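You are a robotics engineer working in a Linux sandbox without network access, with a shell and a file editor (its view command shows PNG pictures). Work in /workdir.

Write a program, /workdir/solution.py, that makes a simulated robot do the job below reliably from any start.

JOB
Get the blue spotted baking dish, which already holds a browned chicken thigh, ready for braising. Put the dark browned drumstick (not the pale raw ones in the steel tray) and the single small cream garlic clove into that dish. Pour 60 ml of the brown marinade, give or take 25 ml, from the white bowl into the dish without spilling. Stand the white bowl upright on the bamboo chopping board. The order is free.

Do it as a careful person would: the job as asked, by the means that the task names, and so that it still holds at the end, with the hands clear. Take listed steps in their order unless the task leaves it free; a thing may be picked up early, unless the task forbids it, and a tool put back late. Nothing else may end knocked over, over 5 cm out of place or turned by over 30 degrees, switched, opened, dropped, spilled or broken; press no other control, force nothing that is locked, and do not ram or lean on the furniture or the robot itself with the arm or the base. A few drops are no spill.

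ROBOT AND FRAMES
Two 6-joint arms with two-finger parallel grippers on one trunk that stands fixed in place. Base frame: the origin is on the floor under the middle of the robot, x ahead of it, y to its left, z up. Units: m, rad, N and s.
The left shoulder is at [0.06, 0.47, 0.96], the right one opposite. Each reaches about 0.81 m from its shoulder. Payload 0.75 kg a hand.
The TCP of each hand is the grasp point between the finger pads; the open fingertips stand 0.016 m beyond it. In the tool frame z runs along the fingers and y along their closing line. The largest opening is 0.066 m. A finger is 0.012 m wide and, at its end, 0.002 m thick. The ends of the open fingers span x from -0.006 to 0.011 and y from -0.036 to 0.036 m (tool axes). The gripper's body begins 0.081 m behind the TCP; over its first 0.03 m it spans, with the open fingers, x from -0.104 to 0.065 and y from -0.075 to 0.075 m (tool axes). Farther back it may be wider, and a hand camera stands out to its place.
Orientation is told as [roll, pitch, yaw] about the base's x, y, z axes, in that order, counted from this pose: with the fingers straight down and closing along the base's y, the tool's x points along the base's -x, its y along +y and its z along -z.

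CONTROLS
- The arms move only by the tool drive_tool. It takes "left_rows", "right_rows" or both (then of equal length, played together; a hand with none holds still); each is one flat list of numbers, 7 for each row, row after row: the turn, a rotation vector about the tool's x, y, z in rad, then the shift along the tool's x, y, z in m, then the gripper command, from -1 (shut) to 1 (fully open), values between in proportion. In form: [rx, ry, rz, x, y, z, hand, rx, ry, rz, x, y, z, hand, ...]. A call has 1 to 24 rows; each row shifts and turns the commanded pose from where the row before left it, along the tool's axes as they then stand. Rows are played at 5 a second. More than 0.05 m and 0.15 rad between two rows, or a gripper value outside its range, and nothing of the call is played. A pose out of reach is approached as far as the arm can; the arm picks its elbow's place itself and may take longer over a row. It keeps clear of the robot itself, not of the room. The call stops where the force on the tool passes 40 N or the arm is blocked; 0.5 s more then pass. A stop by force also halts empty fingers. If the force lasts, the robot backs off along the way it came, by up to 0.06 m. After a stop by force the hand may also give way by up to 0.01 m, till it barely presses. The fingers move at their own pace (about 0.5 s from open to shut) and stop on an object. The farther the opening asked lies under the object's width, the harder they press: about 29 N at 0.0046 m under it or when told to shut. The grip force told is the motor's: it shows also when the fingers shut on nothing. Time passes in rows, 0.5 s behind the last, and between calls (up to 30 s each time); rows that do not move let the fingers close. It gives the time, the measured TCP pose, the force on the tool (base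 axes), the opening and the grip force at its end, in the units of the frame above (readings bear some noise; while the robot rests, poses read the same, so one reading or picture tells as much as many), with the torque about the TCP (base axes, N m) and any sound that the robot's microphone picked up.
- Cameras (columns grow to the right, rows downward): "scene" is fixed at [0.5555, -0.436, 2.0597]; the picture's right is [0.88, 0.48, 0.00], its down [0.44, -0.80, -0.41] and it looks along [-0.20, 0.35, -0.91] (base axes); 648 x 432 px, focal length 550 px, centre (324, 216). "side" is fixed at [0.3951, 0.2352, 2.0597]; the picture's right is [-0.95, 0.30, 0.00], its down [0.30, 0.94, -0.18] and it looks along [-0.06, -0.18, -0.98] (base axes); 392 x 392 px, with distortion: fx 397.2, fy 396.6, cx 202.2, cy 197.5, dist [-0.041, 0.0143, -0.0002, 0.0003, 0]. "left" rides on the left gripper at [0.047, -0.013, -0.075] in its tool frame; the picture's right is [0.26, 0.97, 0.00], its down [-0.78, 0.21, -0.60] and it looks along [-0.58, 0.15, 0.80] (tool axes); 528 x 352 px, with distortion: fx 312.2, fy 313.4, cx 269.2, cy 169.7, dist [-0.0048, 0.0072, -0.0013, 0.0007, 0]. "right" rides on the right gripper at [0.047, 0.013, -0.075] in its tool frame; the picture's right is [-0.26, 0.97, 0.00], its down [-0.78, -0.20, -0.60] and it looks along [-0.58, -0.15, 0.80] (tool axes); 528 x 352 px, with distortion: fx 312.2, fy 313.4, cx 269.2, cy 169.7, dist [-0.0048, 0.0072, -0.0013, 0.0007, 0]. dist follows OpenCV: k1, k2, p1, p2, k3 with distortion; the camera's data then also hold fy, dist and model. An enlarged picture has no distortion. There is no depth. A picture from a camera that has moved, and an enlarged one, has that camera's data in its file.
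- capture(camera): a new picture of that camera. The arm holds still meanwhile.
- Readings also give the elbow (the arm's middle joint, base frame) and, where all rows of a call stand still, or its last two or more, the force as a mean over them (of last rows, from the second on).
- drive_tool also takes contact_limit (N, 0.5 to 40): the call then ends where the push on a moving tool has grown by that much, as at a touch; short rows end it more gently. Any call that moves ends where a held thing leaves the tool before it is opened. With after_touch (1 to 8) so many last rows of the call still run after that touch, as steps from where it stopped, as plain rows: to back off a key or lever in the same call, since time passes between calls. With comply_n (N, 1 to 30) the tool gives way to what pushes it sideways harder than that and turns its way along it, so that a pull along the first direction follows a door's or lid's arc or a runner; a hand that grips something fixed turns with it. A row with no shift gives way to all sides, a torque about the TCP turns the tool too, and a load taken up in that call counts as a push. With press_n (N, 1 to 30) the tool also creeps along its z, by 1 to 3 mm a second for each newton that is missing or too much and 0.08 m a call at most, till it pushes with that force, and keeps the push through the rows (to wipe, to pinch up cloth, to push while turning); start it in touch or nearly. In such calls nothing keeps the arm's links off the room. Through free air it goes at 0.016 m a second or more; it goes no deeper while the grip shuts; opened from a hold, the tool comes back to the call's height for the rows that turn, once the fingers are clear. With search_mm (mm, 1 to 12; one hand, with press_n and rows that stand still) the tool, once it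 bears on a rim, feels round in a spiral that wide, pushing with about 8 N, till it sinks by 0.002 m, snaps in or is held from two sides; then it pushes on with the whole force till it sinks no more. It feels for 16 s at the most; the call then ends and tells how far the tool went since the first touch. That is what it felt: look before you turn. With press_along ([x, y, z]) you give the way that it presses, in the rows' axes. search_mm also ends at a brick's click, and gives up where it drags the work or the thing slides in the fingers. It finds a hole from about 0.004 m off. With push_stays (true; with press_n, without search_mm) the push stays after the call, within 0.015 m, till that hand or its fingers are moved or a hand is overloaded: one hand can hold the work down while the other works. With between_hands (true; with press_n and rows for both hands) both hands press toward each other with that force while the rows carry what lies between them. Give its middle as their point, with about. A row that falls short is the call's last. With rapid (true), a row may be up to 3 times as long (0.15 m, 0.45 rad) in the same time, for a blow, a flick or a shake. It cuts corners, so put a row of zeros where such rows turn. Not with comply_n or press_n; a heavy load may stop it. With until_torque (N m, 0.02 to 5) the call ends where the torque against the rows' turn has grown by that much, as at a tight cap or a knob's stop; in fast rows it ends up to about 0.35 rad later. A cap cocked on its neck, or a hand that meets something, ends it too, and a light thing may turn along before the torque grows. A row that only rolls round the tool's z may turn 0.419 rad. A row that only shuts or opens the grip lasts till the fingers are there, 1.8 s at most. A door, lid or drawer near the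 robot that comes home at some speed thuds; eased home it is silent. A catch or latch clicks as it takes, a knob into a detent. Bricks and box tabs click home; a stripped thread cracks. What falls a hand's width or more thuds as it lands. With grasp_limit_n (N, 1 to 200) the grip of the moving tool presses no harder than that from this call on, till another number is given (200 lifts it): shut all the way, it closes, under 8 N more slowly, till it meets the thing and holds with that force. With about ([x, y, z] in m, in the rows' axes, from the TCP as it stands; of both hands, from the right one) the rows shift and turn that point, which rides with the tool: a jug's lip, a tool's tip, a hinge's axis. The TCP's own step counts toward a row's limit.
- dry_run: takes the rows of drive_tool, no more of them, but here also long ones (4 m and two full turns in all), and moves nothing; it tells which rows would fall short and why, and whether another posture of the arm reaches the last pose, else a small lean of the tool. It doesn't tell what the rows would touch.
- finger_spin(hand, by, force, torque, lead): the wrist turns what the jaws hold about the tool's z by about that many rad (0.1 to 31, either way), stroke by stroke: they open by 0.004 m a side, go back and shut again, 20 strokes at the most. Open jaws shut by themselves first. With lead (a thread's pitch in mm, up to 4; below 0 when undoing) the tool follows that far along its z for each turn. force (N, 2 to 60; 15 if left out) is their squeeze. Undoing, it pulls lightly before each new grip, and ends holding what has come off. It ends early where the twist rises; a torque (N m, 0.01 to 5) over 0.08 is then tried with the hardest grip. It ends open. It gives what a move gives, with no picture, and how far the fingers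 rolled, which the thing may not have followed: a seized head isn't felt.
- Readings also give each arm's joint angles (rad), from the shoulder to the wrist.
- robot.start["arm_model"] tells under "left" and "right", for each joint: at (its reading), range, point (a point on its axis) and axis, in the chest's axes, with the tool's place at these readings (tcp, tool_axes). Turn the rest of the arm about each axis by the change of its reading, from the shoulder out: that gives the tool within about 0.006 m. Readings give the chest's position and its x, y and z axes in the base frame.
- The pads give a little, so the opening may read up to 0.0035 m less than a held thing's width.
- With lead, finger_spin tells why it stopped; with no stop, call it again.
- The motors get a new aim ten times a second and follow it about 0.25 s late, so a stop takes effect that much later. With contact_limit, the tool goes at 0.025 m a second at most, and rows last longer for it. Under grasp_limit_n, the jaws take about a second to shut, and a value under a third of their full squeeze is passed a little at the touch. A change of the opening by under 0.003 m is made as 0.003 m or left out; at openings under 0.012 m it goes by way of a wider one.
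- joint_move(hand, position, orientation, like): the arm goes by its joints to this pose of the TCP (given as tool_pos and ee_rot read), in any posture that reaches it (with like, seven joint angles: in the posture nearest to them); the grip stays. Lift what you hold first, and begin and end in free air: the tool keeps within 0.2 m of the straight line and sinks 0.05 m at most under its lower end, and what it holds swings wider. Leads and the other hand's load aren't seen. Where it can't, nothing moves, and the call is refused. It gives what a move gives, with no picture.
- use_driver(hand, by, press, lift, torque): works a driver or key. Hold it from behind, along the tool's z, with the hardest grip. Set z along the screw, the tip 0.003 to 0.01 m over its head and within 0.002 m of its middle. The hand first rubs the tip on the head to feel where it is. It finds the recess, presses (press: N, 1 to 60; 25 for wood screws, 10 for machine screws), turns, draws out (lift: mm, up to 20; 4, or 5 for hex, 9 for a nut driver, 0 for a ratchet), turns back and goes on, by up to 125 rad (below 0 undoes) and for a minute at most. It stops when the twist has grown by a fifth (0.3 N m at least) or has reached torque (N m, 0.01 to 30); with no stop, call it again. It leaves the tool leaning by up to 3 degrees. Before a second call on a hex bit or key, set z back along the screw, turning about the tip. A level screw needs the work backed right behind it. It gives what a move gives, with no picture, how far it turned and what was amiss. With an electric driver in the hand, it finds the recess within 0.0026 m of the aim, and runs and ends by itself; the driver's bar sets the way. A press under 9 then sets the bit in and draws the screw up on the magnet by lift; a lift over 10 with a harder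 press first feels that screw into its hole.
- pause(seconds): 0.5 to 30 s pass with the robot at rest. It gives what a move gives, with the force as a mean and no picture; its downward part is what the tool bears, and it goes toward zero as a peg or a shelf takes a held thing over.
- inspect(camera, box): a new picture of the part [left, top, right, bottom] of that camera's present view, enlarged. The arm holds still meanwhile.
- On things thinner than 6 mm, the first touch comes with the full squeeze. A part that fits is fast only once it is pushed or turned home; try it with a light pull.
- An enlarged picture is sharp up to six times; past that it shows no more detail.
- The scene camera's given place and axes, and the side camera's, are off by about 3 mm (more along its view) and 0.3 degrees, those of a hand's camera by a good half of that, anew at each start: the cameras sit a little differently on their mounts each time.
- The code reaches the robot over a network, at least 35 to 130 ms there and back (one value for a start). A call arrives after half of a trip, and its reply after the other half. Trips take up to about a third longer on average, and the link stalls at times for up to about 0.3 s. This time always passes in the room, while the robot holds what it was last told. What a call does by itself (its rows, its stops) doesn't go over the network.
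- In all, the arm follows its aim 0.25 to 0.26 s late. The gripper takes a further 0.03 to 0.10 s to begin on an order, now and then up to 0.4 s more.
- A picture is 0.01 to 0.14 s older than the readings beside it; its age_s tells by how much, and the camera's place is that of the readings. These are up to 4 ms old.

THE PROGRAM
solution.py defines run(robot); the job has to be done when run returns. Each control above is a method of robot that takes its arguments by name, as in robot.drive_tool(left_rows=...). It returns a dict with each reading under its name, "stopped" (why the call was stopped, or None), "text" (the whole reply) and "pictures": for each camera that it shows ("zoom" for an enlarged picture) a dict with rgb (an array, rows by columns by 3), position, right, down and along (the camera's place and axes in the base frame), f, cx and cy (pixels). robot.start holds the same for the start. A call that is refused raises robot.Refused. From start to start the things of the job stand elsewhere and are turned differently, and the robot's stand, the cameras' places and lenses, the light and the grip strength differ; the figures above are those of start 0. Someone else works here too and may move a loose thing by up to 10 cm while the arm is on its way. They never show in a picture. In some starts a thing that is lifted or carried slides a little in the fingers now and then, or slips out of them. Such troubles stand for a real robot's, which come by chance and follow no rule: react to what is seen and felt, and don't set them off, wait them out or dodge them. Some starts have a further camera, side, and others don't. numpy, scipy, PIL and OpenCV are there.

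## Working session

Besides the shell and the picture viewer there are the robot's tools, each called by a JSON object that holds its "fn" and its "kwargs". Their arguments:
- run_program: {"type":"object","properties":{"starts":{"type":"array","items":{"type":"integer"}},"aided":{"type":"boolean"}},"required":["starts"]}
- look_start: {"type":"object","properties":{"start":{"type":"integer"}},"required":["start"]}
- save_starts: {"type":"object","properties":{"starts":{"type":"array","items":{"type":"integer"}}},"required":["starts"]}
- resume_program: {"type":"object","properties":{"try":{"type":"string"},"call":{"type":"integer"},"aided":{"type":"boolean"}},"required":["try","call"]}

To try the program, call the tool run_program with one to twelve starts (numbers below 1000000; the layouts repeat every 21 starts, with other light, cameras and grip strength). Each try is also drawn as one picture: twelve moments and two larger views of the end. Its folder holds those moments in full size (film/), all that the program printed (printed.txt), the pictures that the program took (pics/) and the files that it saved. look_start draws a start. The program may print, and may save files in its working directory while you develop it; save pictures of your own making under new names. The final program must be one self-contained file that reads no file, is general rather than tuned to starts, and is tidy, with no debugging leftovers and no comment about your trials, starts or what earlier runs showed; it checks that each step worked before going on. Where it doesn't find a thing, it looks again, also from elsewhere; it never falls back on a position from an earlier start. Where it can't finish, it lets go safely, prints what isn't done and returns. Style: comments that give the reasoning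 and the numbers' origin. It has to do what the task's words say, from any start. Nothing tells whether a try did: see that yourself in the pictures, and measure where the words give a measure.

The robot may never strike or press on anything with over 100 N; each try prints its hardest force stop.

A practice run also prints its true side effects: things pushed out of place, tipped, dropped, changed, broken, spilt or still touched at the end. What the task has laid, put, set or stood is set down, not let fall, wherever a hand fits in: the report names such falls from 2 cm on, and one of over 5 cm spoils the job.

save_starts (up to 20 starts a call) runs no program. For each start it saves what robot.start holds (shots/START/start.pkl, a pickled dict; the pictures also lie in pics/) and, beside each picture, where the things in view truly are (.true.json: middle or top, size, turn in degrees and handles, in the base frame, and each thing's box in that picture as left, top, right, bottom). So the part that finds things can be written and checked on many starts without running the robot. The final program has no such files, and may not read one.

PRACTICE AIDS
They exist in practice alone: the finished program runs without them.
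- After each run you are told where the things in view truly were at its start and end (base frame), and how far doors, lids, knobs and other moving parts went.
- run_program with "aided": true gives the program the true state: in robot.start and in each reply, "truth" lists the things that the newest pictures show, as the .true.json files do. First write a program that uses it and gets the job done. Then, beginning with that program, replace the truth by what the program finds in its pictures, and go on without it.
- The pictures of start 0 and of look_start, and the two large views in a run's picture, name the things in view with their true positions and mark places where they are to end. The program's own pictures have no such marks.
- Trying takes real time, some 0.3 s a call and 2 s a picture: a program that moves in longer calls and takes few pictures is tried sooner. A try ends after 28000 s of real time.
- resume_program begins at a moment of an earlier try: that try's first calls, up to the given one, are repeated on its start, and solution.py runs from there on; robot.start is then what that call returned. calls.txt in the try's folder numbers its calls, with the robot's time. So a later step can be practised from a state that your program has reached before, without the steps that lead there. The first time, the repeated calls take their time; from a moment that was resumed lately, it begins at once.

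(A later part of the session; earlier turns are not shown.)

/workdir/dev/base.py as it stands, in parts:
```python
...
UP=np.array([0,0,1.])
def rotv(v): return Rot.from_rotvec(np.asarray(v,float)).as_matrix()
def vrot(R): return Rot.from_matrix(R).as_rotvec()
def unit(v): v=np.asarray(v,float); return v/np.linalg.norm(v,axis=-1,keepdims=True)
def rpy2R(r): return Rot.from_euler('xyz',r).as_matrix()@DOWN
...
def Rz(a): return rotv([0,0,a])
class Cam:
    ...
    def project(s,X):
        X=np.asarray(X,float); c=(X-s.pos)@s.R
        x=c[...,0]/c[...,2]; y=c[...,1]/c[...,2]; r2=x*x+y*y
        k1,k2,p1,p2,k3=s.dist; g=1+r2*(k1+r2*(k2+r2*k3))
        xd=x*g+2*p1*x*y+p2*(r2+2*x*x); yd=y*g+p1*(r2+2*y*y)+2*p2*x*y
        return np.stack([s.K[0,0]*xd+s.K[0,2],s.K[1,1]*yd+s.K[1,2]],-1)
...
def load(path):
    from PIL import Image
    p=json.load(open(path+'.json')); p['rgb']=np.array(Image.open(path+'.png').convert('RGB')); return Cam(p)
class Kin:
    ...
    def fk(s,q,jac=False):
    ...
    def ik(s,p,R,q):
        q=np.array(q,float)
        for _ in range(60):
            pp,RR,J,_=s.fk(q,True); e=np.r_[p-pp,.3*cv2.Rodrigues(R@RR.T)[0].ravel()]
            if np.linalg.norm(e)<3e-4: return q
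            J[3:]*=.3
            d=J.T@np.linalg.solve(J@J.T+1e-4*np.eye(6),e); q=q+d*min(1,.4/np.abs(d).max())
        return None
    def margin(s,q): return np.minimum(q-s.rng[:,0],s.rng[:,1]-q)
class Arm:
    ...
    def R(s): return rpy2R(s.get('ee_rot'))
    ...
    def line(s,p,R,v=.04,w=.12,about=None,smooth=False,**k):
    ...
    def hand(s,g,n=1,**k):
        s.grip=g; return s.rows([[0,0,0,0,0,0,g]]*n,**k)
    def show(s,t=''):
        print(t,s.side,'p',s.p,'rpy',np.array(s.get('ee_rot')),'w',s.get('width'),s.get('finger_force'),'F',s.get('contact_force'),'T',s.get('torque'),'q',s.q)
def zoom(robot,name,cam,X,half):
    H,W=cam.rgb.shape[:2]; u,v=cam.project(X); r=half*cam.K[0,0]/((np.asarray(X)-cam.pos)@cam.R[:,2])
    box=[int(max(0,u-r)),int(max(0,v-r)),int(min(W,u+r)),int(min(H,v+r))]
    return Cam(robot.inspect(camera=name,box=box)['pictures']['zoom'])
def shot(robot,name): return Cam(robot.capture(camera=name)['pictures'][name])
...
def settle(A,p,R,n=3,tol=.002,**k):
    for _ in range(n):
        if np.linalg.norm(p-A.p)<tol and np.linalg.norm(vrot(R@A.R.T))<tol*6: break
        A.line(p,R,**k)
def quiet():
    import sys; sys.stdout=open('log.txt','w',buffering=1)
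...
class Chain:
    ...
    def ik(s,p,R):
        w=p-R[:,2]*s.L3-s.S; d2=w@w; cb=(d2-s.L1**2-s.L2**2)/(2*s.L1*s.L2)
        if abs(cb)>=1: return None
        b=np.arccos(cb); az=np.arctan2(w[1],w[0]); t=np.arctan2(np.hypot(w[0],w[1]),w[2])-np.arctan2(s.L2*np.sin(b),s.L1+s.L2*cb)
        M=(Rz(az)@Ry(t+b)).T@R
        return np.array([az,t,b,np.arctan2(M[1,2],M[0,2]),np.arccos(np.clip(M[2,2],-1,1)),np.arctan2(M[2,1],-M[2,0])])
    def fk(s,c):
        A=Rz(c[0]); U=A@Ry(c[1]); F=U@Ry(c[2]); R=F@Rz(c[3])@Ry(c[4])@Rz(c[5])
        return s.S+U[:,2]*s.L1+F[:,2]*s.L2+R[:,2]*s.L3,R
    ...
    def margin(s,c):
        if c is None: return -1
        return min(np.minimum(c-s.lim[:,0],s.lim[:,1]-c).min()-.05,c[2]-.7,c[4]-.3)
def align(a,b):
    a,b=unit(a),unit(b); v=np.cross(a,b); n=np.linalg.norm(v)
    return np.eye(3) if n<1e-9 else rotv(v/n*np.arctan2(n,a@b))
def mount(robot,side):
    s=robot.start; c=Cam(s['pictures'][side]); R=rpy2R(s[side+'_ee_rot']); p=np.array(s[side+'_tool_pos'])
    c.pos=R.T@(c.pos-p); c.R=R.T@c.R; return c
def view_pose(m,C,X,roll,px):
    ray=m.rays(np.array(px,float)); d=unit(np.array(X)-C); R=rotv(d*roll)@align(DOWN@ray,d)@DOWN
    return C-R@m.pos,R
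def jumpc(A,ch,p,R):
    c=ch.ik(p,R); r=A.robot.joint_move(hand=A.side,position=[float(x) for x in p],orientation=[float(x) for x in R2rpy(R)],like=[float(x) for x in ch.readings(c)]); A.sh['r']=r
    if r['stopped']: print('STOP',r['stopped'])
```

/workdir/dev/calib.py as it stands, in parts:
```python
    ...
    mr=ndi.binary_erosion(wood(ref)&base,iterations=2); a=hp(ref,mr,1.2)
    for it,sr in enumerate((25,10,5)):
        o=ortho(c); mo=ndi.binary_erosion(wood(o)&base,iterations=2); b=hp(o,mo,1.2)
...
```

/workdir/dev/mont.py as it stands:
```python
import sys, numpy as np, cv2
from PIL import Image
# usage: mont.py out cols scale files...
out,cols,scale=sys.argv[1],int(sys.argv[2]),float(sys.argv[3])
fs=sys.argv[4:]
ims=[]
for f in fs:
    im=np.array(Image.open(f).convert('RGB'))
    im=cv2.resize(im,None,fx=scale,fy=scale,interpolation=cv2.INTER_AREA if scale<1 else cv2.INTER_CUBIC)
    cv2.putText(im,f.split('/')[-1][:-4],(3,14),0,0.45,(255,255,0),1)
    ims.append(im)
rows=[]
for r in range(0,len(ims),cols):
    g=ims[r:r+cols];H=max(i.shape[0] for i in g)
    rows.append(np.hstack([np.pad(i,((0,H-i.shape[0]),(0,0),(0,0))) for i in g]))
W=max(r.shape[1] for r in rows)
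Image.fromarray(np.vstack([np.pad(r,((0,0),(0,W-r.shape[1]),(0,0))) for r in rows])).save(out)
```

```bash
cd /workdir; head -12 runs/007_start5/log.txt | cut -c1-230; grep -c refused runs/007_start*/log.txt; python3 - <<'E'
s=open('dev/calib.py').read()
s=s.replace("for it,sr in enumerate((25,10,5))","for it,sr in enumerate((40,12,5))").replace("outs=[]","outs=[];res_=[]")
s=s[:s.index("    az=q[0]")]+"""    if (e<2).sum()>25 and (e<2).mean()>.5: res_.append((side,q,x,f))
    else: print('poor',f,len(e),(e<2).sum())
pickle.dump(res_,open(run+'/err.pkl','wb'))
"""
open('dev/calib.py','w').write(s)
E
python3 dev/calib.py runs/007_start5 "[0.465,-0.032]" &  python3 dev/calib.py runs/007_start18 "[0.465,-0.081]"; wait
cat > dev/fitd.py <<'E'
import sys; sys.path.insert(0,'dev')
from base import *
from scipy.optimize import least_squares
s=pickle.load(open('shots/0/start.pkl','rb'))
for run in ('runs/007_start5','runs/007_start18'):
  for side in('right','left'):
    ch=Chain(s['arm_model'][side],np.array(s['chest position']))
    D=[d for d in pickle.load(open(run+'/err.pkl','rb')) if d[0]==side]
    def r(x):
        o=[]
        for _,q,e,f in D:
            p0,R0=ch.fk(q); p1,R1=ch.fk(q+x[:6]); o.append(np.r_[np.degrees(vrot(R1@R0.T)-e[:3]),(p1-p0+x[6:]-e[3:])*1000])
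        return np.array(o)
    x=least_squares(lambda x:np.r_[(r(x)*[1,1,1,.3,.3,.3]).ravel(),x[6:]/.005],np.zeros(9),loss='soft_l1').x
    print(run,side,len(D),'delta',np.degrees(x[:6]).round(2),(x[6:]*1000).round(1),'raw rms',np.sqrt((r(x*0)**2).mean(0)).round(1),'res rms',np.sqrt((r(x)**2).mean(0)).round(1))
    if run.endswith('5'): print(np.c_[np.array([d[1] for d in D]),r(x)].round(1))
E
python3 dev/fitd.py
```

```text
[1. 1. 1. 1. 1. 1.] [-0.0004 -0.1955  0.1951  0.0008  0.0008 -0.0009] [[-3.0539 -1.6196 -0.1602 -3.0551 -1.8334 -3.0535]
 [ 3.0547  1.4173  2.9116  3.0535  2.1983  3.0552]] 0.30588849275512137 0.3000104331519156 0.19971326946399928
[0.7449 0.4922 0.852  0.5349 1.0443 2.1851] [-0.0026  0.0014  0.0159 -0.0037  0.0019 -0.0092] [-0.0005  0.0003  0.0005] [ 0.0015 -0.0009  0.0003] [-12.2, -12.7, -8.6] 8.1
[ 1.1091  0.5033  0.7976 -0.7603  1.6142 -1.309 ] [-0.0017  0.0063  0.0092  0.0055 -0.0011  0.0029] [0.0001 0.0004 0.    ] [-0.     -0.0023  0.0028] [-8.1, -18.5, -11.5] 11.5
[ 0.9878  0.4339  0.9168 -0.2859  0.8878 -2.9969] [ 0.0026  0.0427  0.0051 -0.0049  0.0054  0.0077] [ 0.0003 -0.0003 -0.0006] [-0.0025 -0.0023 -0.0005] [9.7, 16.6, 4.7] 13.6
[ 1.0883  0.5865  0.8416 -0.0665  1.0359  2.2209] [-0.0019  0.005   0.0123  0.0007  0.0003 -0.002 ] [ 0.     -0.0003 -0.0004] [-0.0002  0.0003  0.0016] [-5.4, -12.1, -3.1] 18.2
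[0.6298 0.4064 0.9999 0.767  1.0077 2.0383] [ 0.0026  0.0462 -0.006  -0.0118  0.0075  0.0065] [ 0.     -0.0002 -0.0002] [ 0.0001  0.0003 -0.    ] [17.5, 13.7, 7.3] 20.0
[ 0.8828  0.1907  1.3684 -0.5777  0.7978 -1.7769] [-0.0025  0.0378  0.0024  0.0079  0.0024  0.0007] [-0.0002  0.0002 -0.001 ] [-0.0007 -0.0005  0.0027] [9.5, 11.2, 1.3] 23.7
[ 1.3469  0.5402  1.034  -1.2254  1.3486 -1.6466] [-0.0025  0.0044  0.0139  0.0136 -0.0024 -0.0015] [-0.0001  0.0001 -0.0003] [-0.0014 -0.0009  0.0008] [-3.0, -18.5, -5.3] 25.2
[ 0.9263  0.3538  1.0363 -0.5135  1.0088 -2.0979] [ 0.0031  0.0407  0.0146 -0.0023  0.0044  0.0008] [-0.0001  0.0002  0.0006] [ 0.0001 -0.0037  0.0025] [0.9, 2.5, -6.3] 26.9
[0.6273 0.1817 1.4271 0.8273 0.5533 2.3056] [ 0.0031  0.0369  0.0028 -0.0041 -0.0021 -0.0047] [ 0.0002 -0.0002  0.0004] [ 0.0008 -0.0024 -0.0011] [13.9, 10.8, 3.4] 30.9
[0.6318 0.6342 0.739  0.6613 1.0929 2.3693] [-0.0034  0.0033  0.0169  0.0009 -0.0048 -0.0055] [ 0.0004 -0.0003  0.0002] [ 0.0004 -0.0027 -0.0007] [-17.8, -13.3, -9.8] 32.6
runs/007_start18/log.txt:0
runs/007_start5/log.txt:0
poor runs/007_start18/pics/016_right.png 10 8
runs/007_start18/pics/018_right.png few
runs/007_start18/pics/023_right.png few
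runs/007_start18/pics/033_right.png few
poor runs/007_start18/pics/066_left.png 28 21
poor runs/007_start18/pics/068_left.png 31 25
runs/007_start5 right 14 delta [ 0.58  0.74 -0.72 -0.43  1.46 -2.68] [ 5.2 -4.5 -1.9] raw rms [2.4 1.1 2.4 2.5 3.9 6.1] res rms [0.4 0.5 0.3 1.3 2.3 2.2]
[[ 0.7  0.5  0.9  0.5  1.   2.2 -0.3  0.2 -0.2  0.6  1.4  1.4]
 [ 1.1  0.5  0.8 -0.8  1.6 -1.3 -0.   0.6 -0.2  0.1 -0.1  2.1]
 [ 1.   0.5  0.9 -0.3  0.9 -3.  -0.7  0.2 -0.2 -0.   3.6  1.7]
 [ 1.1  0.6  0.9 -0.1  1.   2.2  0.1  0.2 -0.2 -0.3  0.4 -0. ]
 [ 0.6  0.5  1.   0.8  1.   2.  -0.5  0.2 -0.1  1.2  0.6  2.4]
 [ 0.9  0.2  1.4 -0.6  0.8 -1.8  0.4 -0.5  0.2  0.7 -0.3 -4.6]
 [ 1.3  0.5  1.  -1.2  1.3 -1.6 -0.5  0.8 -1.1  0.9  6.6  3.4]
 [ 0.9  0.4  1.1 -0.5  1.  -2.1  0.4 -0.7  0.  -1.8 -1.4 -2.4]
 [ 0.6  0.2  1.4  0.8  0.6  2.3  0.4 -0.4  0.1 -1.3 -2.4 -1.1]
 [ 0.6  0.6  0.8  0.7  1.1  2.4 -0.5 -0.5  0.  -1.   0.5 -0.5]
 [ 1.3  0.6  0.8 -0.7  1.9 -0.4  0.1  0.4 -0.2 -2.7  0.7  1.3]
 [ 0.6  0.6  0.7 -0.1  1.6 -1.6  0.2 -0.1  0.   1.2 -1.1 -3.1]
 [ 0.9  0.3  1.3 -0.6  1.2 -1.2  0.2 -0.6  0.1 -1.7 -1.4 -1.5]
 [ 0.6  0.3  1.2  0.9  1.3  1.   0.1  0.2  0.1  1.7 -1.5  0.4]]
runs/007_start5 left 14 delta [-0.47  0.29  0.03  0.54  0.83 -2.34] [3.1 1.7 4.3] raw rms [1.  1.9 1.2 2.7 3.4 1.9] res rms [0.5 0.5 0.3 3.  2.8 2.2]
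[[-1.1  0.5  0.9  0.6  1.   2.6 -0.2 -0.2 -0.1 -1.9  0.6  0.3]
 [-0.6  0.3  1.3 -0.9  1.  -1.4  0.8  0.2  0.3 -0.1 -4.2  2. ]
 [-1.   0.3  1.3  0.6  0.6  2.2 -0.5  1.  -0.8  4.4  3.3  0.8]
 [-0.6  0.5  1.  -0.7  0.9 -2.5 -0.8 -1.  -0.1 -5.9  4.4 -5.4]
 [-0.8  0.1  1.6 -0.7  0.4 -2.1  0.4  0.  -0.  -0.8 -2.   0.8]
 [-1.   0.4  1.  -0.1  0.9 -2.4  0.2 -0.1  0.1  0.8 -0.7  0.7]
 [-0.6  0.6  0.7 -0.7  1.8 -0.7  0.1  0.1 -0.1  1.1 -2.  -0.1]
 [-1.1  0.5  1.1  0.8  1.   1.9 -0.3  0.8 -0.3  2.4  1.   1.4]
 [-0.7  0.3  1.3 -0.7  0.6 -2.2  0.   0.1 -0.1  0.1  0.4 -1.1]
 [-0.6  0.5  0.8 -0.8  1.3 -1.8  0.4  0.  -0.1  0.4 -0.8 -0.7]
 [-0.7  0.5  0.8 -0.   1.9  0.5  0.1  0.  -0.  -0.4 -2.7  0.2]
 [-1.1  0.6  0.7  0.7  1.3  2.  -0.2  0.2 -0.2  0.1  0.9  0.2]
 [-0.7  0.6  0.9 -0.6  1.6 -0.6  0.1  0.1  0.   0.6 -2.2  0. ]
 [-0.5  0.6  0.8 -0.7  1.1 -2.7 -1.  -1.1  0.4 -7.7  5.9 -5.2]]
runs/007_start18 right 10 delta [-1.45  0.65 -1.07  4.34 -0.16 -0.17] [-0.1 -9.2 -4.2] raw rms [3.7 2.4 1.  6.5 9.2 7.2] res rms [0.4 0.7 0.3 2.5 1.9 2.3]
runs/007_start18 left 12 delta [ 0.03  1.02 -0.79  0.38  1.09 -1.78] [ 3.8 -1.  -2.5] raw rms [ 0.8  1.8  1.2  5.8  3.7 10.9] res rms [0.7 0.8 0.4 2.2 3.2 5.2]
```

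```bash
cd /workdir; cat >> dev/base.py <<'E'
def grip2(alpha,phi,ahead):
    n=np.array([0,np.cos(alpha),-np.sin(alpha)]); w=np.array([0,-np.sin(alpha),-np.cos(alpha)])
    z=np.cos(phi)*w+np.sin(phi)*np.array([1.,0,0])
    return UP*.0035+n*.0725+z*ahead, np.c_[np.cross(n,z),n,z]
def plan_view(ch,m,X,dirs,dist,px,c0,zmin=1.08):
    best=None
    for k,d in enumerate(dirs):
        for roll in np.arange(0,6.28,.2):
            p,Q=view_pose(m,X+dist*unit(d),X,roll,px); c=ch.ik(p,Q)
            if ch.margin(c)<0 or p[2]<zmin or abs(c[3])>1.9: continue
            if min((p+Q@[x,y,z])[2] for x in(-.104,.065) for y in(-.075,.075) for z in (-.08,-.15))<zmin: continue
            cost=k*.3+.1*np.abs(c-c0).sum()-min(c[2],1.3)
            if best is None or cost<best[0]: best=(cost,p,Q,c)
    return best
def sph(az,el): az,el=np.radians([az,el]); return np.array([np.cos(az)*np.cos(el),np.sin(az)*np.cos(el),np.sin(el)])
E
cat > solution.py <<'E'
import sys; sys.path.insert(0,'/workdir/dev')
from base import *
def run(robot):
    quiet()
    sh={'r':robot.start}; L=Arm(robot,'left',sh); R=Arm(robot,'right',sh)
    cl,cr=[Chain(robot.start['arm_model'][s],np.array(robot.start['chest position'])) for s in('left','right')]
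    ml,mr=mount(robot,'left'),mount(robot,'right')
    T={t['name']:t for t in robot.start['truth']}
    dish=np.array(T['spotted baking dish']['centre']); bowl=np.array(T['marinade bowl']['centre']); bowl[2]=.968
    cams={c:Cam(robot.start['pictures'][c]) for c in('scene','side')}
    def look(X,h=.1,right=True):
        for c in cams: zoom(robot,c,cams[c],X,h+.03)
        if right:
            c=Cam(robot.start['pictures']['right']); c.pos=R.p+R.R@mr.pos; c.R=R.R@mr.R; zoom(robot,'right',c,X,h)
    look(bowl-[0,0,.03],.06,False)
    g,G=grip2(np.radians(13),np.radians(55),.005)
    for d in (sph(180,85),sph(150,55)):
        _,p,Q,c=plan_view(cl,ml,bowl,[d],.28,(245,215),cl.ik(L.p,L.R),1.06); jumpc(L,cl,p,Q); c=shot(robot,'left'); zoom(robot,'left',c,bowl,.11)
    az=np.arctan2(bowl[1]-.47,bowl[0]-.06)-.1; B=Rz(az)
    P,Q=bowl+B@g,B@G
    up=B@np.array([-.5,.22,.97])
    jumpc(L,cl,P+up*.08,Q); L.hand(.5); L.line(P+up*.035,Q); settle(L,P+up*.035,Q)
    L.line(P,Q,v=.01); settle(L,P,Q); L.show('at')
    L.hand(-1,4); L.show('shut'); look(bowl,.08,False)
    L.line(P+UP*.12,Q,v=.012,smooth=True); L.show('lift'); settle(L,P+UP*.12,Q); L.show('lift'); look(bowl+UP*.1,.09,False)
    lipb=Rz(np.radians(-130))@[.075,0,0]
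    lip=np.array([dish[0]+.02,dish[1]+.01,1.025]); az=np.arctan2(lip[1]-.47,lip[0]-.06)+np.radians(30)
    def at(th,dz):
        B=Rz(az)@rotv(np.cross(UP,unit(lipb))*np.radians(th)); c=lip+UP*dz-B@lipb
        return c+B@g,B@G,c
    X=at(35,0)[2]-UP*.02; a=np.degrees(az)-130
    _,p,Q,c=plan_view(cr,mr,X,[sph(a+k,e) for e in(50,42) for k in(15,30,45,60)],.30,(293,215),cr.ik(R.p,R.R),1.1); print('view',p,c,unit(p+Q@mr.pos-X),a); jumpc(R,cr,p,Q)
    p,Q,c=at(0,.05); L.line(p,Q,v=.025,w=.06,smooth=True); L.show('over'); settle(L,p,Q); L.show('over'); look(c-UP*.03)
    for th in (20,30,34,38,42,46):
        p,Q,c=at(th,.05*max(0,1-th/35)); L.line(p,Q,v=.01,w=.03,smooth=True); L.show(f'tilt {th} {p-L.p} {vrot(Q@L.R.T)}'); look(c-UP*.03)
        if th>=38: robot.pause(seconds=3); look(c-UP*.03)
    p,Q,c=at(0,.05); L.line(p,Q,v=.02,w=.1,smooth=True); L.show('back'); look(c-UP*.03); look(dish,.1,False)
E
```

```text
(no output)
```

{"fn": "run_program", "kwargs": {"starts": [4], "aided": true}}

```text
start 4: the program ran to its end; ended at 56 s after 73 calls; force stops 0; side effects: marinade bowl is still touched; picture: runs/008_start4/film.png
truly, at the start (base frame, m): browned chicken drumstick middle [0.58, -0.291, 0.94], turned -90.0 degrees; spotted baking dish middle [0.45, -0.1, 0.939], turned -105.0 degrees; garlic clove middle [0.42, -0.3, 0.924], turned -90.0 degrees; marinade bowl middle [0.492, 0.265, 0.934], turned 73.0 degrees; chopping board top [0.51, -0.13, 0.918], turned -90.0 degrees; browned chicken thigh middle [0.434, -0.061, 0.946], turned -90.0 degrees; oven temperature dial middle [0.293, 0.452, 0.806], turned to 0.0 degrees (shut 0.0, open 260.0); bamboo chopping board middle [0.515, -0.132, 0.914], turned -92.0 degrees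; rice cup middle [0.4, -0.56, 0.926], turned -90.0 degrees; hob four zone key middle [0.629, 0.49, 0.906], slid to -0.0 (shut 0.0, open 0.002); hob three zone key middle [0.629, 0.53, 0.906], slid to -0.0 (shut 0.0, open 0.002); hob two zone key middle [0.629, 0.57, 0.906], slid to -0.0 (shut 0.0, open 0.002)
truly, at the end (base frame, m): browned chicken drumstick middle [0.58, -0.291, 0.94], turned -90.0 degrees; spotted baking dish middle [0.45, -0.1, 0.939], turned -105.0 degrees; garlic clove middle [0.42, -0.3, 0.924], turned -90.0 degrees; marinade bowl middle [0.543, -0.043, 1.052], turned 84.0 degrees; chopping board top [0.51, -0.13, 0.918], turned -90.0 degrees; browned chicken thigh middle [0.434, -0.061, 0.946], turned -90.0 degrees; tin lid middle [0.762, -0.002, 0.966], turned -90.0 degrees; bamboo chopping board middle [0.515, -0.132, 0.914], turned -92.0 degrees; black tea tin middle [0.762, -0.002, 0.937], turned -90.0 degrees; hibiscus tea box middle [0.755, -0.067, 0.942], turned -92.0 degrees; peppermint tea box middle [0.751, -0.124, 0.964], turned -92.0 degrees; marinated chicken thigh middle [0.659, 0.219, 0.919]; herb jar middle [0.822, -0.046, 0.957], turned -90.0 degrees; bamboo tea caddy middle [0.812, -0.037, 0.938], turned -92.0 degrees; marinated chicken drumstick middle [0.751, 0.206, 0.92]; ginger tea box middle [0.815, -0.126, 0.964], turned -92.0 degrees
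truly, parts that move: oven temperature dial turns from 0 (shut) to 260 (open) degrees: 0 at the start, 0 to 0 on the way, 0 at the end; hob four zone key slides from 0 (shut) to 2 (open) mm: -0 at the start, -0 to -0 on the way, -0 at the end; hob three zone key slides from 0 (shut) to 2 (open) mm: -0 at the start, -0 to -0 on the way, -0 at the end; hob two zone key slides from 0 (shut) to 2 (open) mm: -0 at the start, -0 to -0 on the way, -0 at the end; top drawer slides from 0 (shut) to 475 (open) mm: 0 at the start, 0 to 0 on the way, 0 at the end; second drawer slides from 0 (shut) to 475 (open) mm: 0 at the start, 0 to 0 on the way, 0 at the end; hob one zone key slides from 0 (shut) to 2 (open) mm: -0 at the start, -0 to -0 on the way, -0 at the end
```

```bash
cd /workdir/runs/008_start4; cut -c1-260 log.txt; cd pics; Z=($(ls *zoom.png)); echo ${#Z[@]}; python3 ../../../dev/mont.py /workdir/dev/v.png 4 0.7 ${Z[2]} ${Z[3]} ${Z[10]} ${Z[13]} ${Z[16]} ${Z[19]} ${Z[22]} ${Z[25]} ${Z[28]} ${Z[34]} ${Z[37]} ${Z[40]}; python3 ../../../dev/mont.py /workdir/dev/v2.png 3 0.75 ${Z[8]} ${Z[20]} ${Z[26]} ${Z[32]} ${Z[35]} ${Z[41]}
```

```text
at left p [0.5309 0.3225 0.9515] rpy [-0.372 -0.921 -0.246] w 0.05 0.0 F [-12.0, -0.2, 0.0] T [0.15, -0.04, 0.37] q [ 0.119  0.168  2.054  1.503  0.473 -1.583]
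shut left p [0.5313 0.3216 0.9519] rpy [-0.363 -0.928 -0.262] w 0.0095 32.9 F [-10.6, -0.3, 2.3] T [0.41, 0.02, 0.24] q [ 0.119  0.169  2.053  1.508  0.476 -1.597]
lift left p [0.5354 0.3245 1.0452] rpy [-0.374 -0.878 -0.244] w 0.0056 32.8 F [2.2, -0.6, -14.5] T [0.22, -0.46, 0.27] q [ 0.112  0.04   1.847  0.902  0.621 -0.895]
lift left p [0.5313 0.3222 1.0735] rpy [-0.383 -0.925 -0.232] w 0.0056 33.2 F [3.0, 0.2, -13.0] T [0.18, -0.14, 0.0] q [ 0.119 -0.01   1.834  0.892  0.625 -0.866]
view [ 0.4123 -0.1355  1.2125] [0.4217 0.1979 1.3137 1.1553 1.0755 1.0357] [-0.4836 -0.4235  0.766 ] -153.79054318281393
over left p [0.5719 0.0061 1.0794] rpy [-0.36  -0.944 -0.126] w 0.0056 33.3 F [-19.8, 21.9, -13.0] T [0.02, -0.31, -0.17] q [ 0.792  0.648  0.84  -0.304  0.702  0.613]
over left p [0.5687 0.0038 1.0521] rpy [-0.379 -0.917 -0.11 ] w 0.0056 32.6 F [10.0, -11.5, 1.4] T [0.56, 0.14, 0.13] q [ 0.794  0.648  0.918 -0.304  0.641  0.648]
tilt 20 [-0.0032  0.0011  0.019 ] [-0.0144 -0.0199 -0.0137] left p [0.5702 0.0033 1.0577] rpy [ 0.121 -1.155 -0.534] w 0.0055 33.7 F [17.6, -21.7, -3.8] T [0.33, 0.13, 0.24] q [ 0.857  0.625  1.047 -0.908  0.536  0.972]
tilt 30 [-0.0014 -0.0018  0.0022] [-0.0075  0.0003  0.0035] left p [0.5619 0.003  1.0821] rpy [ 0.597 -1.235 -0.998] w 0.0055 33.4 F [18.1, -22.8, -5.1] T [0.32, 0.07, 0.42] q [ 0.888  0.581  1.129 -1.255  0.52   1.169]
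tilt 34 [ 0.0012  0.0017 -0.0019] [0.0046 0.0015 0.0012] left p [ 0.5558 -0.0022  1.0888] rpy [ 0.799 -1.248 -1.187] w 0.0055 32.8 F [10.5, -12.2, -7.0] T [0.09, 0.08, -0.31] q [ 0.909  0.579  1.141 -1.386  0.545  1.255]
tilt 38 [-0.0006  0.0007  0.0007] [0.0029 0.0004 0.0078] left p [ 0.5535 -0.0032  1.0928] rpy [ 1.01  -1.234 -1.393] w 0.0055 32.8 F [18.4, -21.6, -6.9] T [0.14, 0.14, -0.32] q [ 0.918  0.578  1.164 -1.51   0.553  1.319]
tilt 42 [ 0.0009  0.0001 -0.0018] [-0.0003  0.0039 -0.0019] left p [ 0.5475 -0.0049  1.103 ] rpy [ 1.211 -1.206 -1.572] w 0.0055 33.4 F [16.4, -20.4, -5.6] T [0.1, 0.15, -0.31] q [ 0.937  0.571  1.175 -1.604  0.593  1.353]
tilt 46 [ 0.0001 -0.0008 -0.0025] [ 0.0027 -0.0013 -0.0032] left p [ 0.5433 -0.0064  1.1111] rpy [ 1.36  -1.174 -1.709] w 0.0055 33.0 F [17.2, -20.1, -5.0] T [0.1, 0.26, -0.34] q [ 0.948  0.567  1.185 -1.684  0.618  1.377]
back left p [0.5645 0.0098 1.086 ] rpy [-0.419 -0.953 -0.084] w 0.0055 33.4 F [-19.9, 20.1, -11.5] T [0.06, -0.44, -0.09] q [ 0.791  0.59   0.929 -0.297  0.641  0.632]
43
```

View /workdir/dev/v.png

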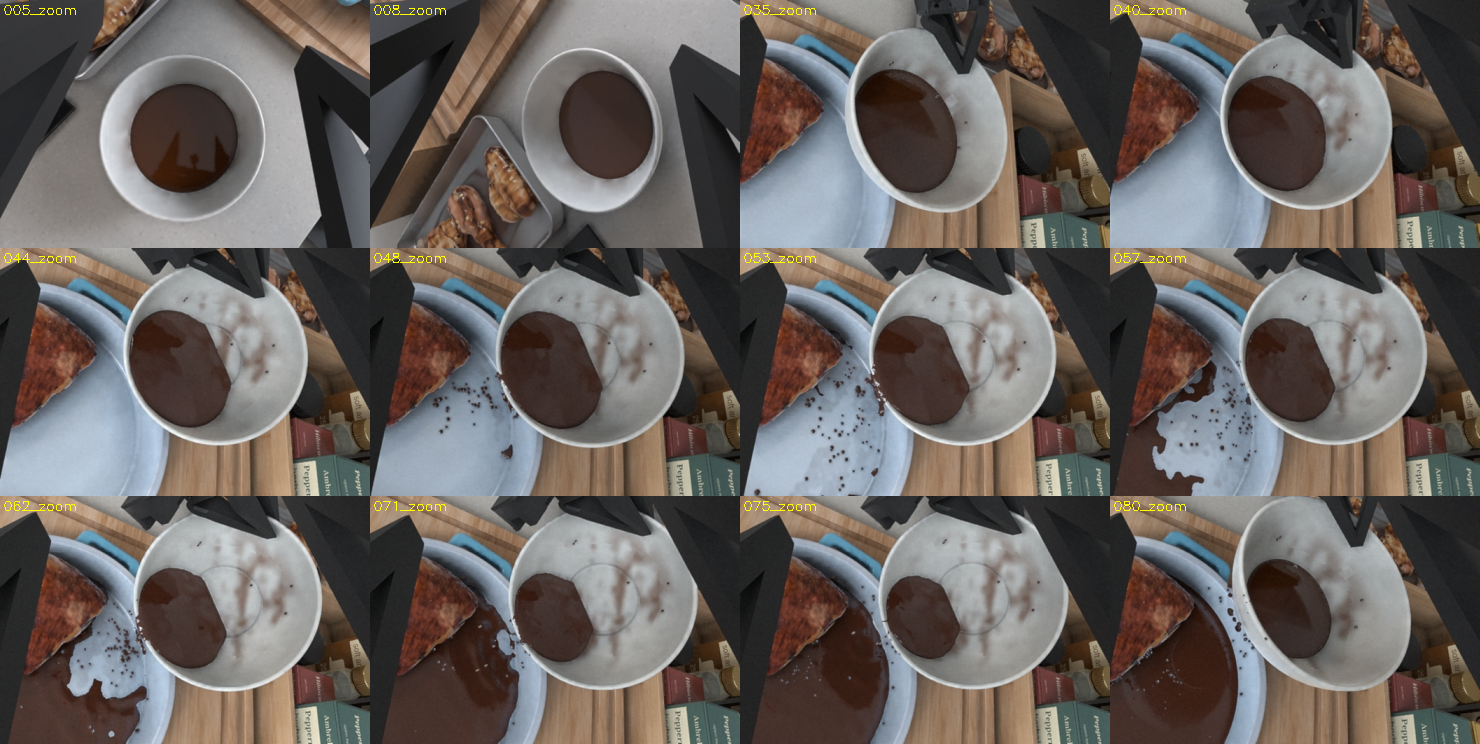

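View /workdir/dev/v2.png

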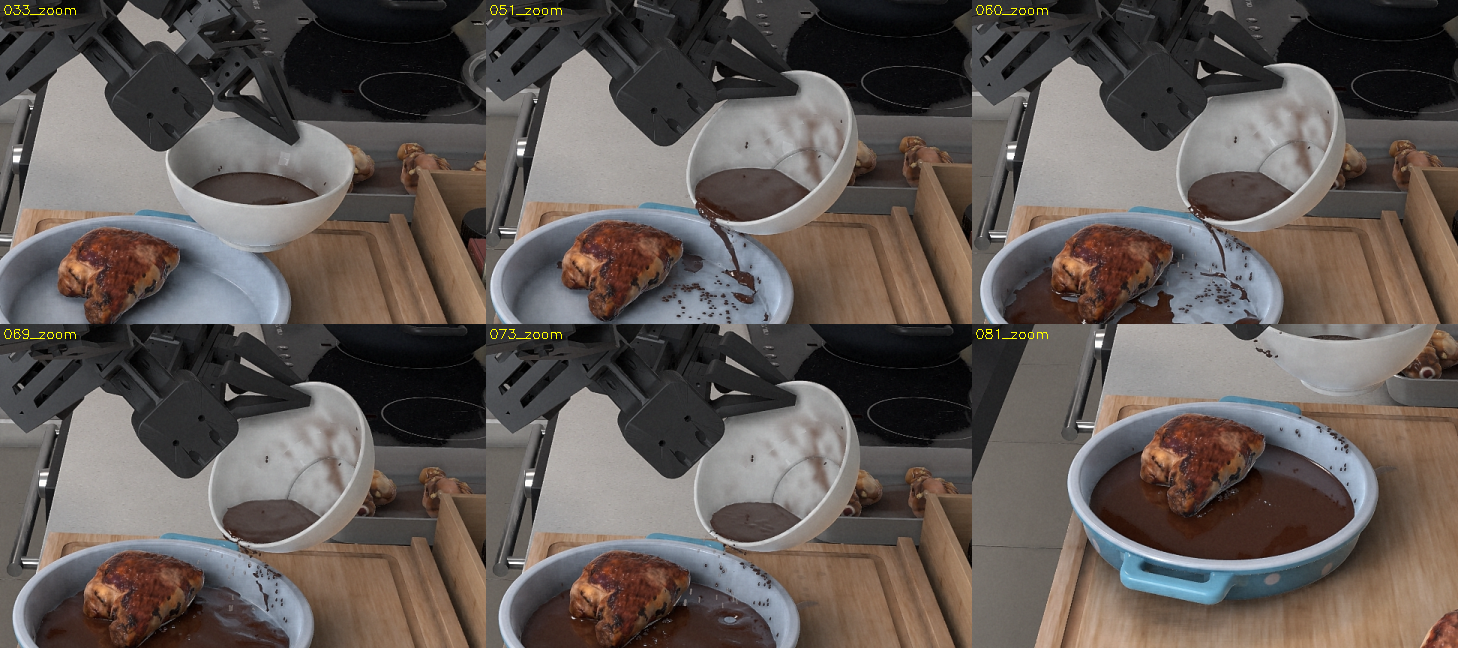

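```bash
cd /workdir/runs/008_start4/pics; ls *zoom.png | tr '\n' ' '; python3 ../../../dev/mont.py /workdir/dev/v.png 2 1.4 035_zoom.png 062_zoom.png 075_zoom.png 005_zoom.png
```

```text
001_zoom.png 002_zoom.png 005_zoom.png 008_zoom.png 019_zoom.png 020_zoom.png 025_zoom.png 026_zoom.png 033_zoom.png 034_zoom.png 035_zoom.png 038_zoom.png 039_zoom.png 040_zoom.png 042_zoom.png 043_zoom.png 044_zoom.png 046_zoom.png 047_zoom.png 048_zoom.png 051_zoom.png 052_zoom.png 053_zoom.png 055_zoom.png 056_zoom.png 057_zoom.png 060_zoom.png 061_zoom.png 062_zoom.png 064_zoom.png 065_zoom.png 066_zoom.png 069_zoom.png 070_zoom.png 071_zoom.png 073_zoom.png 074_zoom.png 075_zoom.png 078_zoom.png 079_zoom.png 080_zoom.png 081_zoom.png 082_zoom.png 
```

View /workdir/dev/v.png

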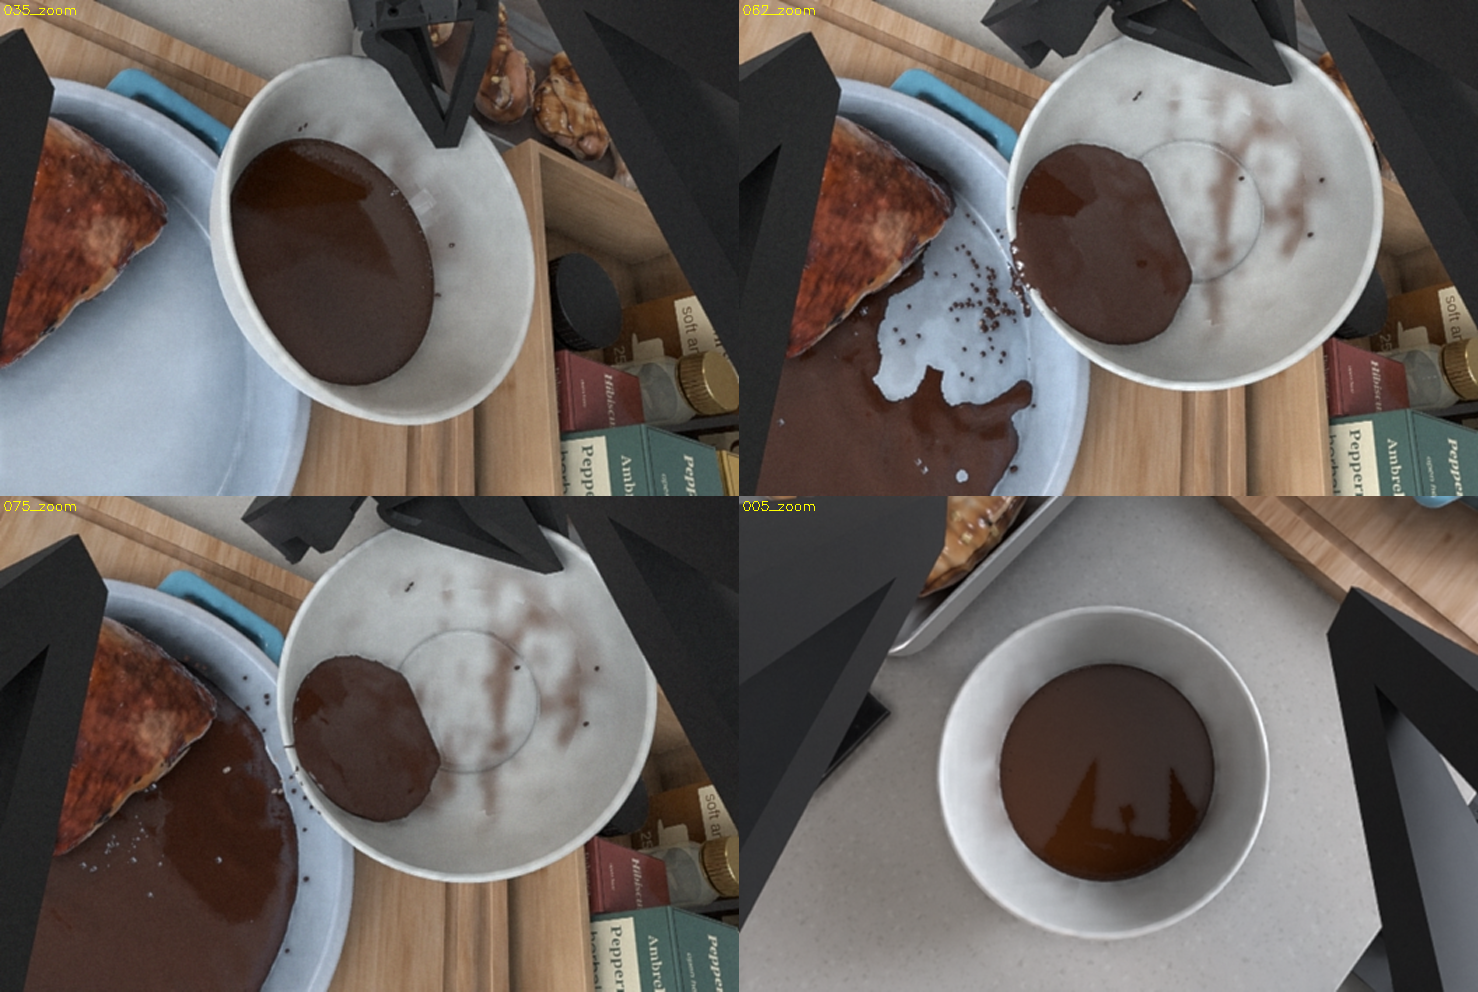

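```bash
cd /workdir; cat > dev/vis.py <<'E'
from base import *
from scipy.optimize import least_squares
from scipy import ndimage as ndi
def basis(n):
    Q=align(UP,n); return Q[:,0],Q[:,1]
def sample(img,uv):
    uv=np.asarray(uv,np.float32); sh=uv.shape[:-1]; uv=uv.reshape(sh[0],-1,2)
    return cv2.remap(img,uv[...,0],uv[...,1],cv2.INTER_LINEAR,borderMode=cv2.BORDER_CONSTANT,borderValue=(np.nan,)*4).reshape(sh+img.shape[2:])
def outline(kind,eye,c,n,N=120):
    a=np.arange(N)*2*np.pi/N; e1,e2=basis(n); er=np.outer(np.cos(a),e1)+np.outer(np.sin(a),e2); et=np.cross(n,er)
    R,r=(.0727,.0017) if kind=='bowl' else (.1175,.004)
    P=c+R*er-r*n; v=unit(P-eye); out=unit(np.cross(et,v))*np.sign(-(v@n))[:,None]*-1
    if kind=='dish': return P+r*out,out
    near=(v*(er-.08*n)).sum(1)<0
    out[near]*=-1; P=P+r*out
    S=c+.0035*n; Rs=.0745; w=S-eye; D=np.linalg.norm(w); w/=D; f1,f2=basis(w)
    m=(np.outer(np.cos(a),f1)+np.outer(np.sin(a),f2))*np.sqrt(1-(Rs/D)**2)-w*Rs/D
    B=S+Rs*m; h=(c-B)@n; k=(h>.003)&(h<.04)
    return np.vstack([P,B[k]]),np.vstack([out,m[k]])
def whiteness(cam):
    return cv2.GaussianBlur(np.log(cam.rgb.min(-1).astype(np.float32)+25),(0,0),.8)
def fit_rim(cam,kind,c,n,reach=(.012,.007,.004,.0025,.0015,.0015),tilt_sd=.1,dbg=None):
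    W=whiteness(cam); c=np.array(c,float); n=np.array(n,float); n0=n.copy()
    for rr in reach:
        P,out=outline(kind,cam.pos,c,n); uv=cam.project(P); nv=cam.project(P+out*1e-3)-uv; k=np.median(np.linalg.norm(nv,axis=1))*1e3; nv=unit(nv)
        w=max(3,rr*k); t=np.arange(-w-1,w+1.01,.5)
        prof=sample(W,uv[:,None]+t[None,:,None]*nv[:,None]); g=prof[:,:-4]-prof[:,4:]; t=t[2:-2]
        dark=np.minimum(prof[:,:-4],prof[:,4:])
        g=np.nan_to_num(g); g[prof[:,:-4]<np.nanpercentile(prof,90)-.9]=0
        sc=np.sqrt(np.maximum(g,0))*np.exp(-.5*(t/w)**2); j=np.clip(sc.argmax(1),1,len(t)-2); i=np.arange(len(P))
        a,b,d=g[i,j-1],g[i,j],g[i,j+1]; off=t[j]+.5*np.clip((a-d)/(2*(a-2*b+d)-1e-9),-1,1)
        wt=np.clip(b/.08,0,1); tgt=uv+off[:,None]*nv; e1,e2=basis(n); s=max(.5,w/6)
        def res(x):
            Q=rotv(x[3]*e1+x[4]*e2); return ((cam.project(c+x[:3]+(P-c)@Q.T)-tgt)*nv).sum(1),Q
        x=np.zeros(5); r0=-off; J=np.array([(res(np.eye(5)[m]*1e-5)[0]-r0)/1e-5 for m in range(5)]).T
        dn=np.cross(n0,n); pr=np.r_[0,0,0,dn@e1,dn@e2]; Pw=np.diag([1/.03**2]*3+[1/tilt_sd**2]*2)
        for it in range(12):
            r=r0+J@x; u=wt/(1+(r/(s*max(1,3-it*.4)))**2)**2/s**2/4
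            x=-np.linalg.solve(J.T@(J*u[:,None])+Pw,J.T@(u*r0)+Pw@pr)
        r,Q=res(x); c=c+x[:3]; n=Q@n
    good=(np.abs(r)<max(1,.0006*k))&(b>.03)
    if dbg is not None:
        for p,ok in zip(tgt,good): cv2.circle(dbg,(int(p[0]*16),int(p[1]*16)),16,(0,255,0) if ok else (255,0,0),-1,shift=4) if np.isfinite(p).all() else 0
    return c,n,good.mean()
def liquid_edge(cam,c,n,dbg=None):
    e1,e2=basis(n); a=np.arange(90)*2*np.pi/90
    ring=cam.project(c+.069*(np.outer(np.cos(a),e1)+np.outer(np.sin(a),e2)))
    inside=cv2.fillPoly(np.zeros(cam.rgb.shape[:2],np.uint8),[ring.round().astype(np.int32)],1)>0
    I=cv2.GaussianBlur(cam.rgb.astype(np.float32),(0,0),.8); white=np.percentile(I[inside],85,axis=0); I=I/white
    m=inside&(I[...,1]<.5)&(I[...,0]>1.1*I[...,1])
    m=ndi.binary_fill_holes(ndi.binary_opening(m,iterations=2)); lab,k=ndi.label(m)
    m=lab==1+np.argmax(np.bincount(lab.ravel())[1:])
    ct=max(cv2.findContours(m.astype(np.uint8),cv2.RETR_EXTERNAL,cv2.CHAIN_APPROX_NONE)[0],key=len)[:,0].astype(float)
    ct=ndi.gaussian_filter1d(ct,3,axis=0,mode='wrap'); tg=unit(np.roll(ct,-2,0)-np.roll(ct,2,0)); nv=np.c_[-tg[:,1],tg[:,0]]
    if ((ct-ct.mean(0))*nv).sum()<0: nv=-nv
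    ct,nv=ct[::4],nv[::4]; t=np.arange(-5,6.01,.5); prof=sample(I[...,1].copy(),ct[:,None]+t[None,:,None]*nv[:,None])
    g=np.nan_to_num(prof[:,4:]-prof[:,:-4]); t=t[2:-2]; j=g.argmax(1); gg=np.maximum(g-.5*g.max(1,keepdims=True),0); off=(gg*t).sum(1)/(gg.sum(1)+1e-9)
    uv=ct+off[:,None]*nv; d=np.array([cv2.pointPolygonTest(ring.astype(np.float32),tuple(map(float,p)),True) for p in uv])
    k=(g.max(1)>.08)&(d>3); uv=uv[k]
    if dbg is not None:
        for p in uv: cv2.circle(dbg,(int(p[0]*16),int(p[1]*16)),12,(255,255,0),-1,shift=4)
    return uv
E
cat > dev/t1.py <<'E'
import sys,glob,re; sys.path.insert(0,'dev')
from vis import *
from PIL import Image
run='runs/008_start4'; Z=sorted(glob.glob(run+'/pics/*zoom.png'))
g,G=grip2(np.radians(13),np.radians(55),.005)
lines=[l for l in open(run+'/log.txt') if ' left p ' in l]
def pr(l):
    m=re.search(r'left p \[(.*?)\] rpy \[(.*?)\]',l); return np.array(m[1].split(),float),rpy2R(np.array(m[2].split(),float))
seq=[(lines[1],[4,5]),(lines[3],[6,7]),(lines[5],[8,9,10])]; k=11
for i in range(6,12):
    for rep in range(2 if i>=9 else 1): seq.append((lines[i],[k,k+1,k+2])); k+=3
seq.append((lines[12],[k,k+1,k+2]))
outs=[];D=[]
for l,ids in seq:
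    p,R=pr(l); B=R@G.T; c0=p-B@g; n0=B[:,2]; o=l[:7]; row=[]
    for i in ids:
        cam=load(Z[i][:-4]); dbg=cam.rgb.copy()
        best=None
        for s in range(12):
            rng=np.random.default_rng(s); r=fit_rim(cam,'bowl',c0+rng.normal(0,.008,3)*(s>0),unit(n0+rng.normal(0,.1,3)*(s>0)),reach=(.02,.014,.01,.007,.004,.0025,.0015,.0015),tilt_sd=.3)
            if best is None or r[2]>best[2]: best=r
        c,n,q=fit_rim(cam,'bowl',best[0],best[1],reach=(.0015,),dbg=dbg)
        try: uv=liquid_edge(cam,c,n,dbg)
        except Exception as e: uv=None
        row.append((Z[i],c,n,q,uv)); o+=f' | {(B.T@(c-c0)*1000).round(0)} {np.degrees(B.T@n)[:2].round(1)} q{q:.2f}'
        if i in(5,8,9,10,19,20,21,22,28,37,40,39): outs.append(np.pad(dbg,((0,432-dbg.shape[0]),(0,0),(0,0)))[:,max(0,(dbg.shape[1]-440)//2):][:,:440])
    print(o); D.append(row)
pickle.dump(D,open('dev/D.pkl','wb'))
outs=[np.pad(o,((0,0),(0,440-o.shape[1]),(0,0))) for o in outs]
Image.fromarray(np.vstack([np.hstack(outs[i:i+4]) for i in range(0,12,4)])).resize((1500,1105)).save('dev/v.png')
E
time python3 dev/t1.py
```

```text
shut le | [10. 13.  1.] [-1.2  6.8] q0.65 | [ 3. 16.  5.] [-1.6  6.1] q0.75
lift le | [ 14.   0. -11.] [-4.4 -4.1] q0.73 | [ 4.  9. -9.] [-5.2 -6.5] q0.68
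over le | [ 10.   8. -19.] [-1.3 -4.6] q0.70 | [  4.  10. -15.] [-1.2 -5.1] q0.64 | [-2.  9. -8.] [ 2.7 -6.1] q0.78
tilt 20 | [ 12.   8. -24.] [-0.6 -3.8] q0.86 | [  5.  15. -17.] [ 0.4 -3.9] q0.52 | [  0.  14. -14.] [ 2.2 -5.9] q0.78
tilt 30 | [ 11.   9. -28.] [-0.1 -4.5] q0.82 | [  5.  17. -22.] [ 1.  -4.1] q0.59 | [  2.  15. -17.] [ 1.5 -5.9] q0.86
tilt 34 | [ 11.   8. -29.] [ 0.2 -4.6] q0.83 | [  5.  17. -25.] [ 1.  -4.2] q0.58 | [  2.  16. -19.] [ 1.4 -6.1] q0.82
tilt 38 | [ 10.   9. -32.] [ 0.3 -4.9] q0.80 | [  5.  17. -28.] [ 1.4 -4.4] q0.56 | [  2.  17. -20.] [ 1.1 -5.3] q0.78
tilt 38 | [ 11.   8. -30.] [ 0.4 -4.8] q0.83 | [  5.  17. -27.] [ 1.3 -4.4] q0.58 | [  2.  17. -19.] [ 0.9 -4.9] q0.78
tilt 42 | [ 10.   7. -32.] [ 0.6 -4.8] q0.81 | [  8.   3. -31.] [ 1.2 22.6] q0.29 | [  2.  17. -21.] [ 1. -4.] q0.77
tilt 42 | [ 10.   8. -32.] [ 0.6 -4.9] q0.83 | [  4.  17. -28.] [ 1.5 -4.5] q0.59 | [  1.  18. -21.] [ 0.6 -3.8] q0.78
tilt 46 | [ 10.   6. -33.] [ 0.8 -4.8] q0.77 | [  4.  15. -33.] [ 2.  -4.5] q0.62 | [  2.  17. -24.] [ 1.6 -3.2] q0.69
tilt 46 | [ 10.   7. -33.] [ 0.9 -4.7] q0.80 | [  4.  15. -32.] [ 2.  -4.4] q0.63 | [  2.  18. -23.] [ 1.5 -2.7] q0.68
back le | [ 11.   5. -17.] [-1.6 -3.7] q0.56 | [  5.  10. -15.] [-2.  -4.8] q0.63 | [ 1.  8. -7.] [ 2. -5.] q0.79
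real	0m10.752s
user	0m10.472s
sys	0m0.227s
```

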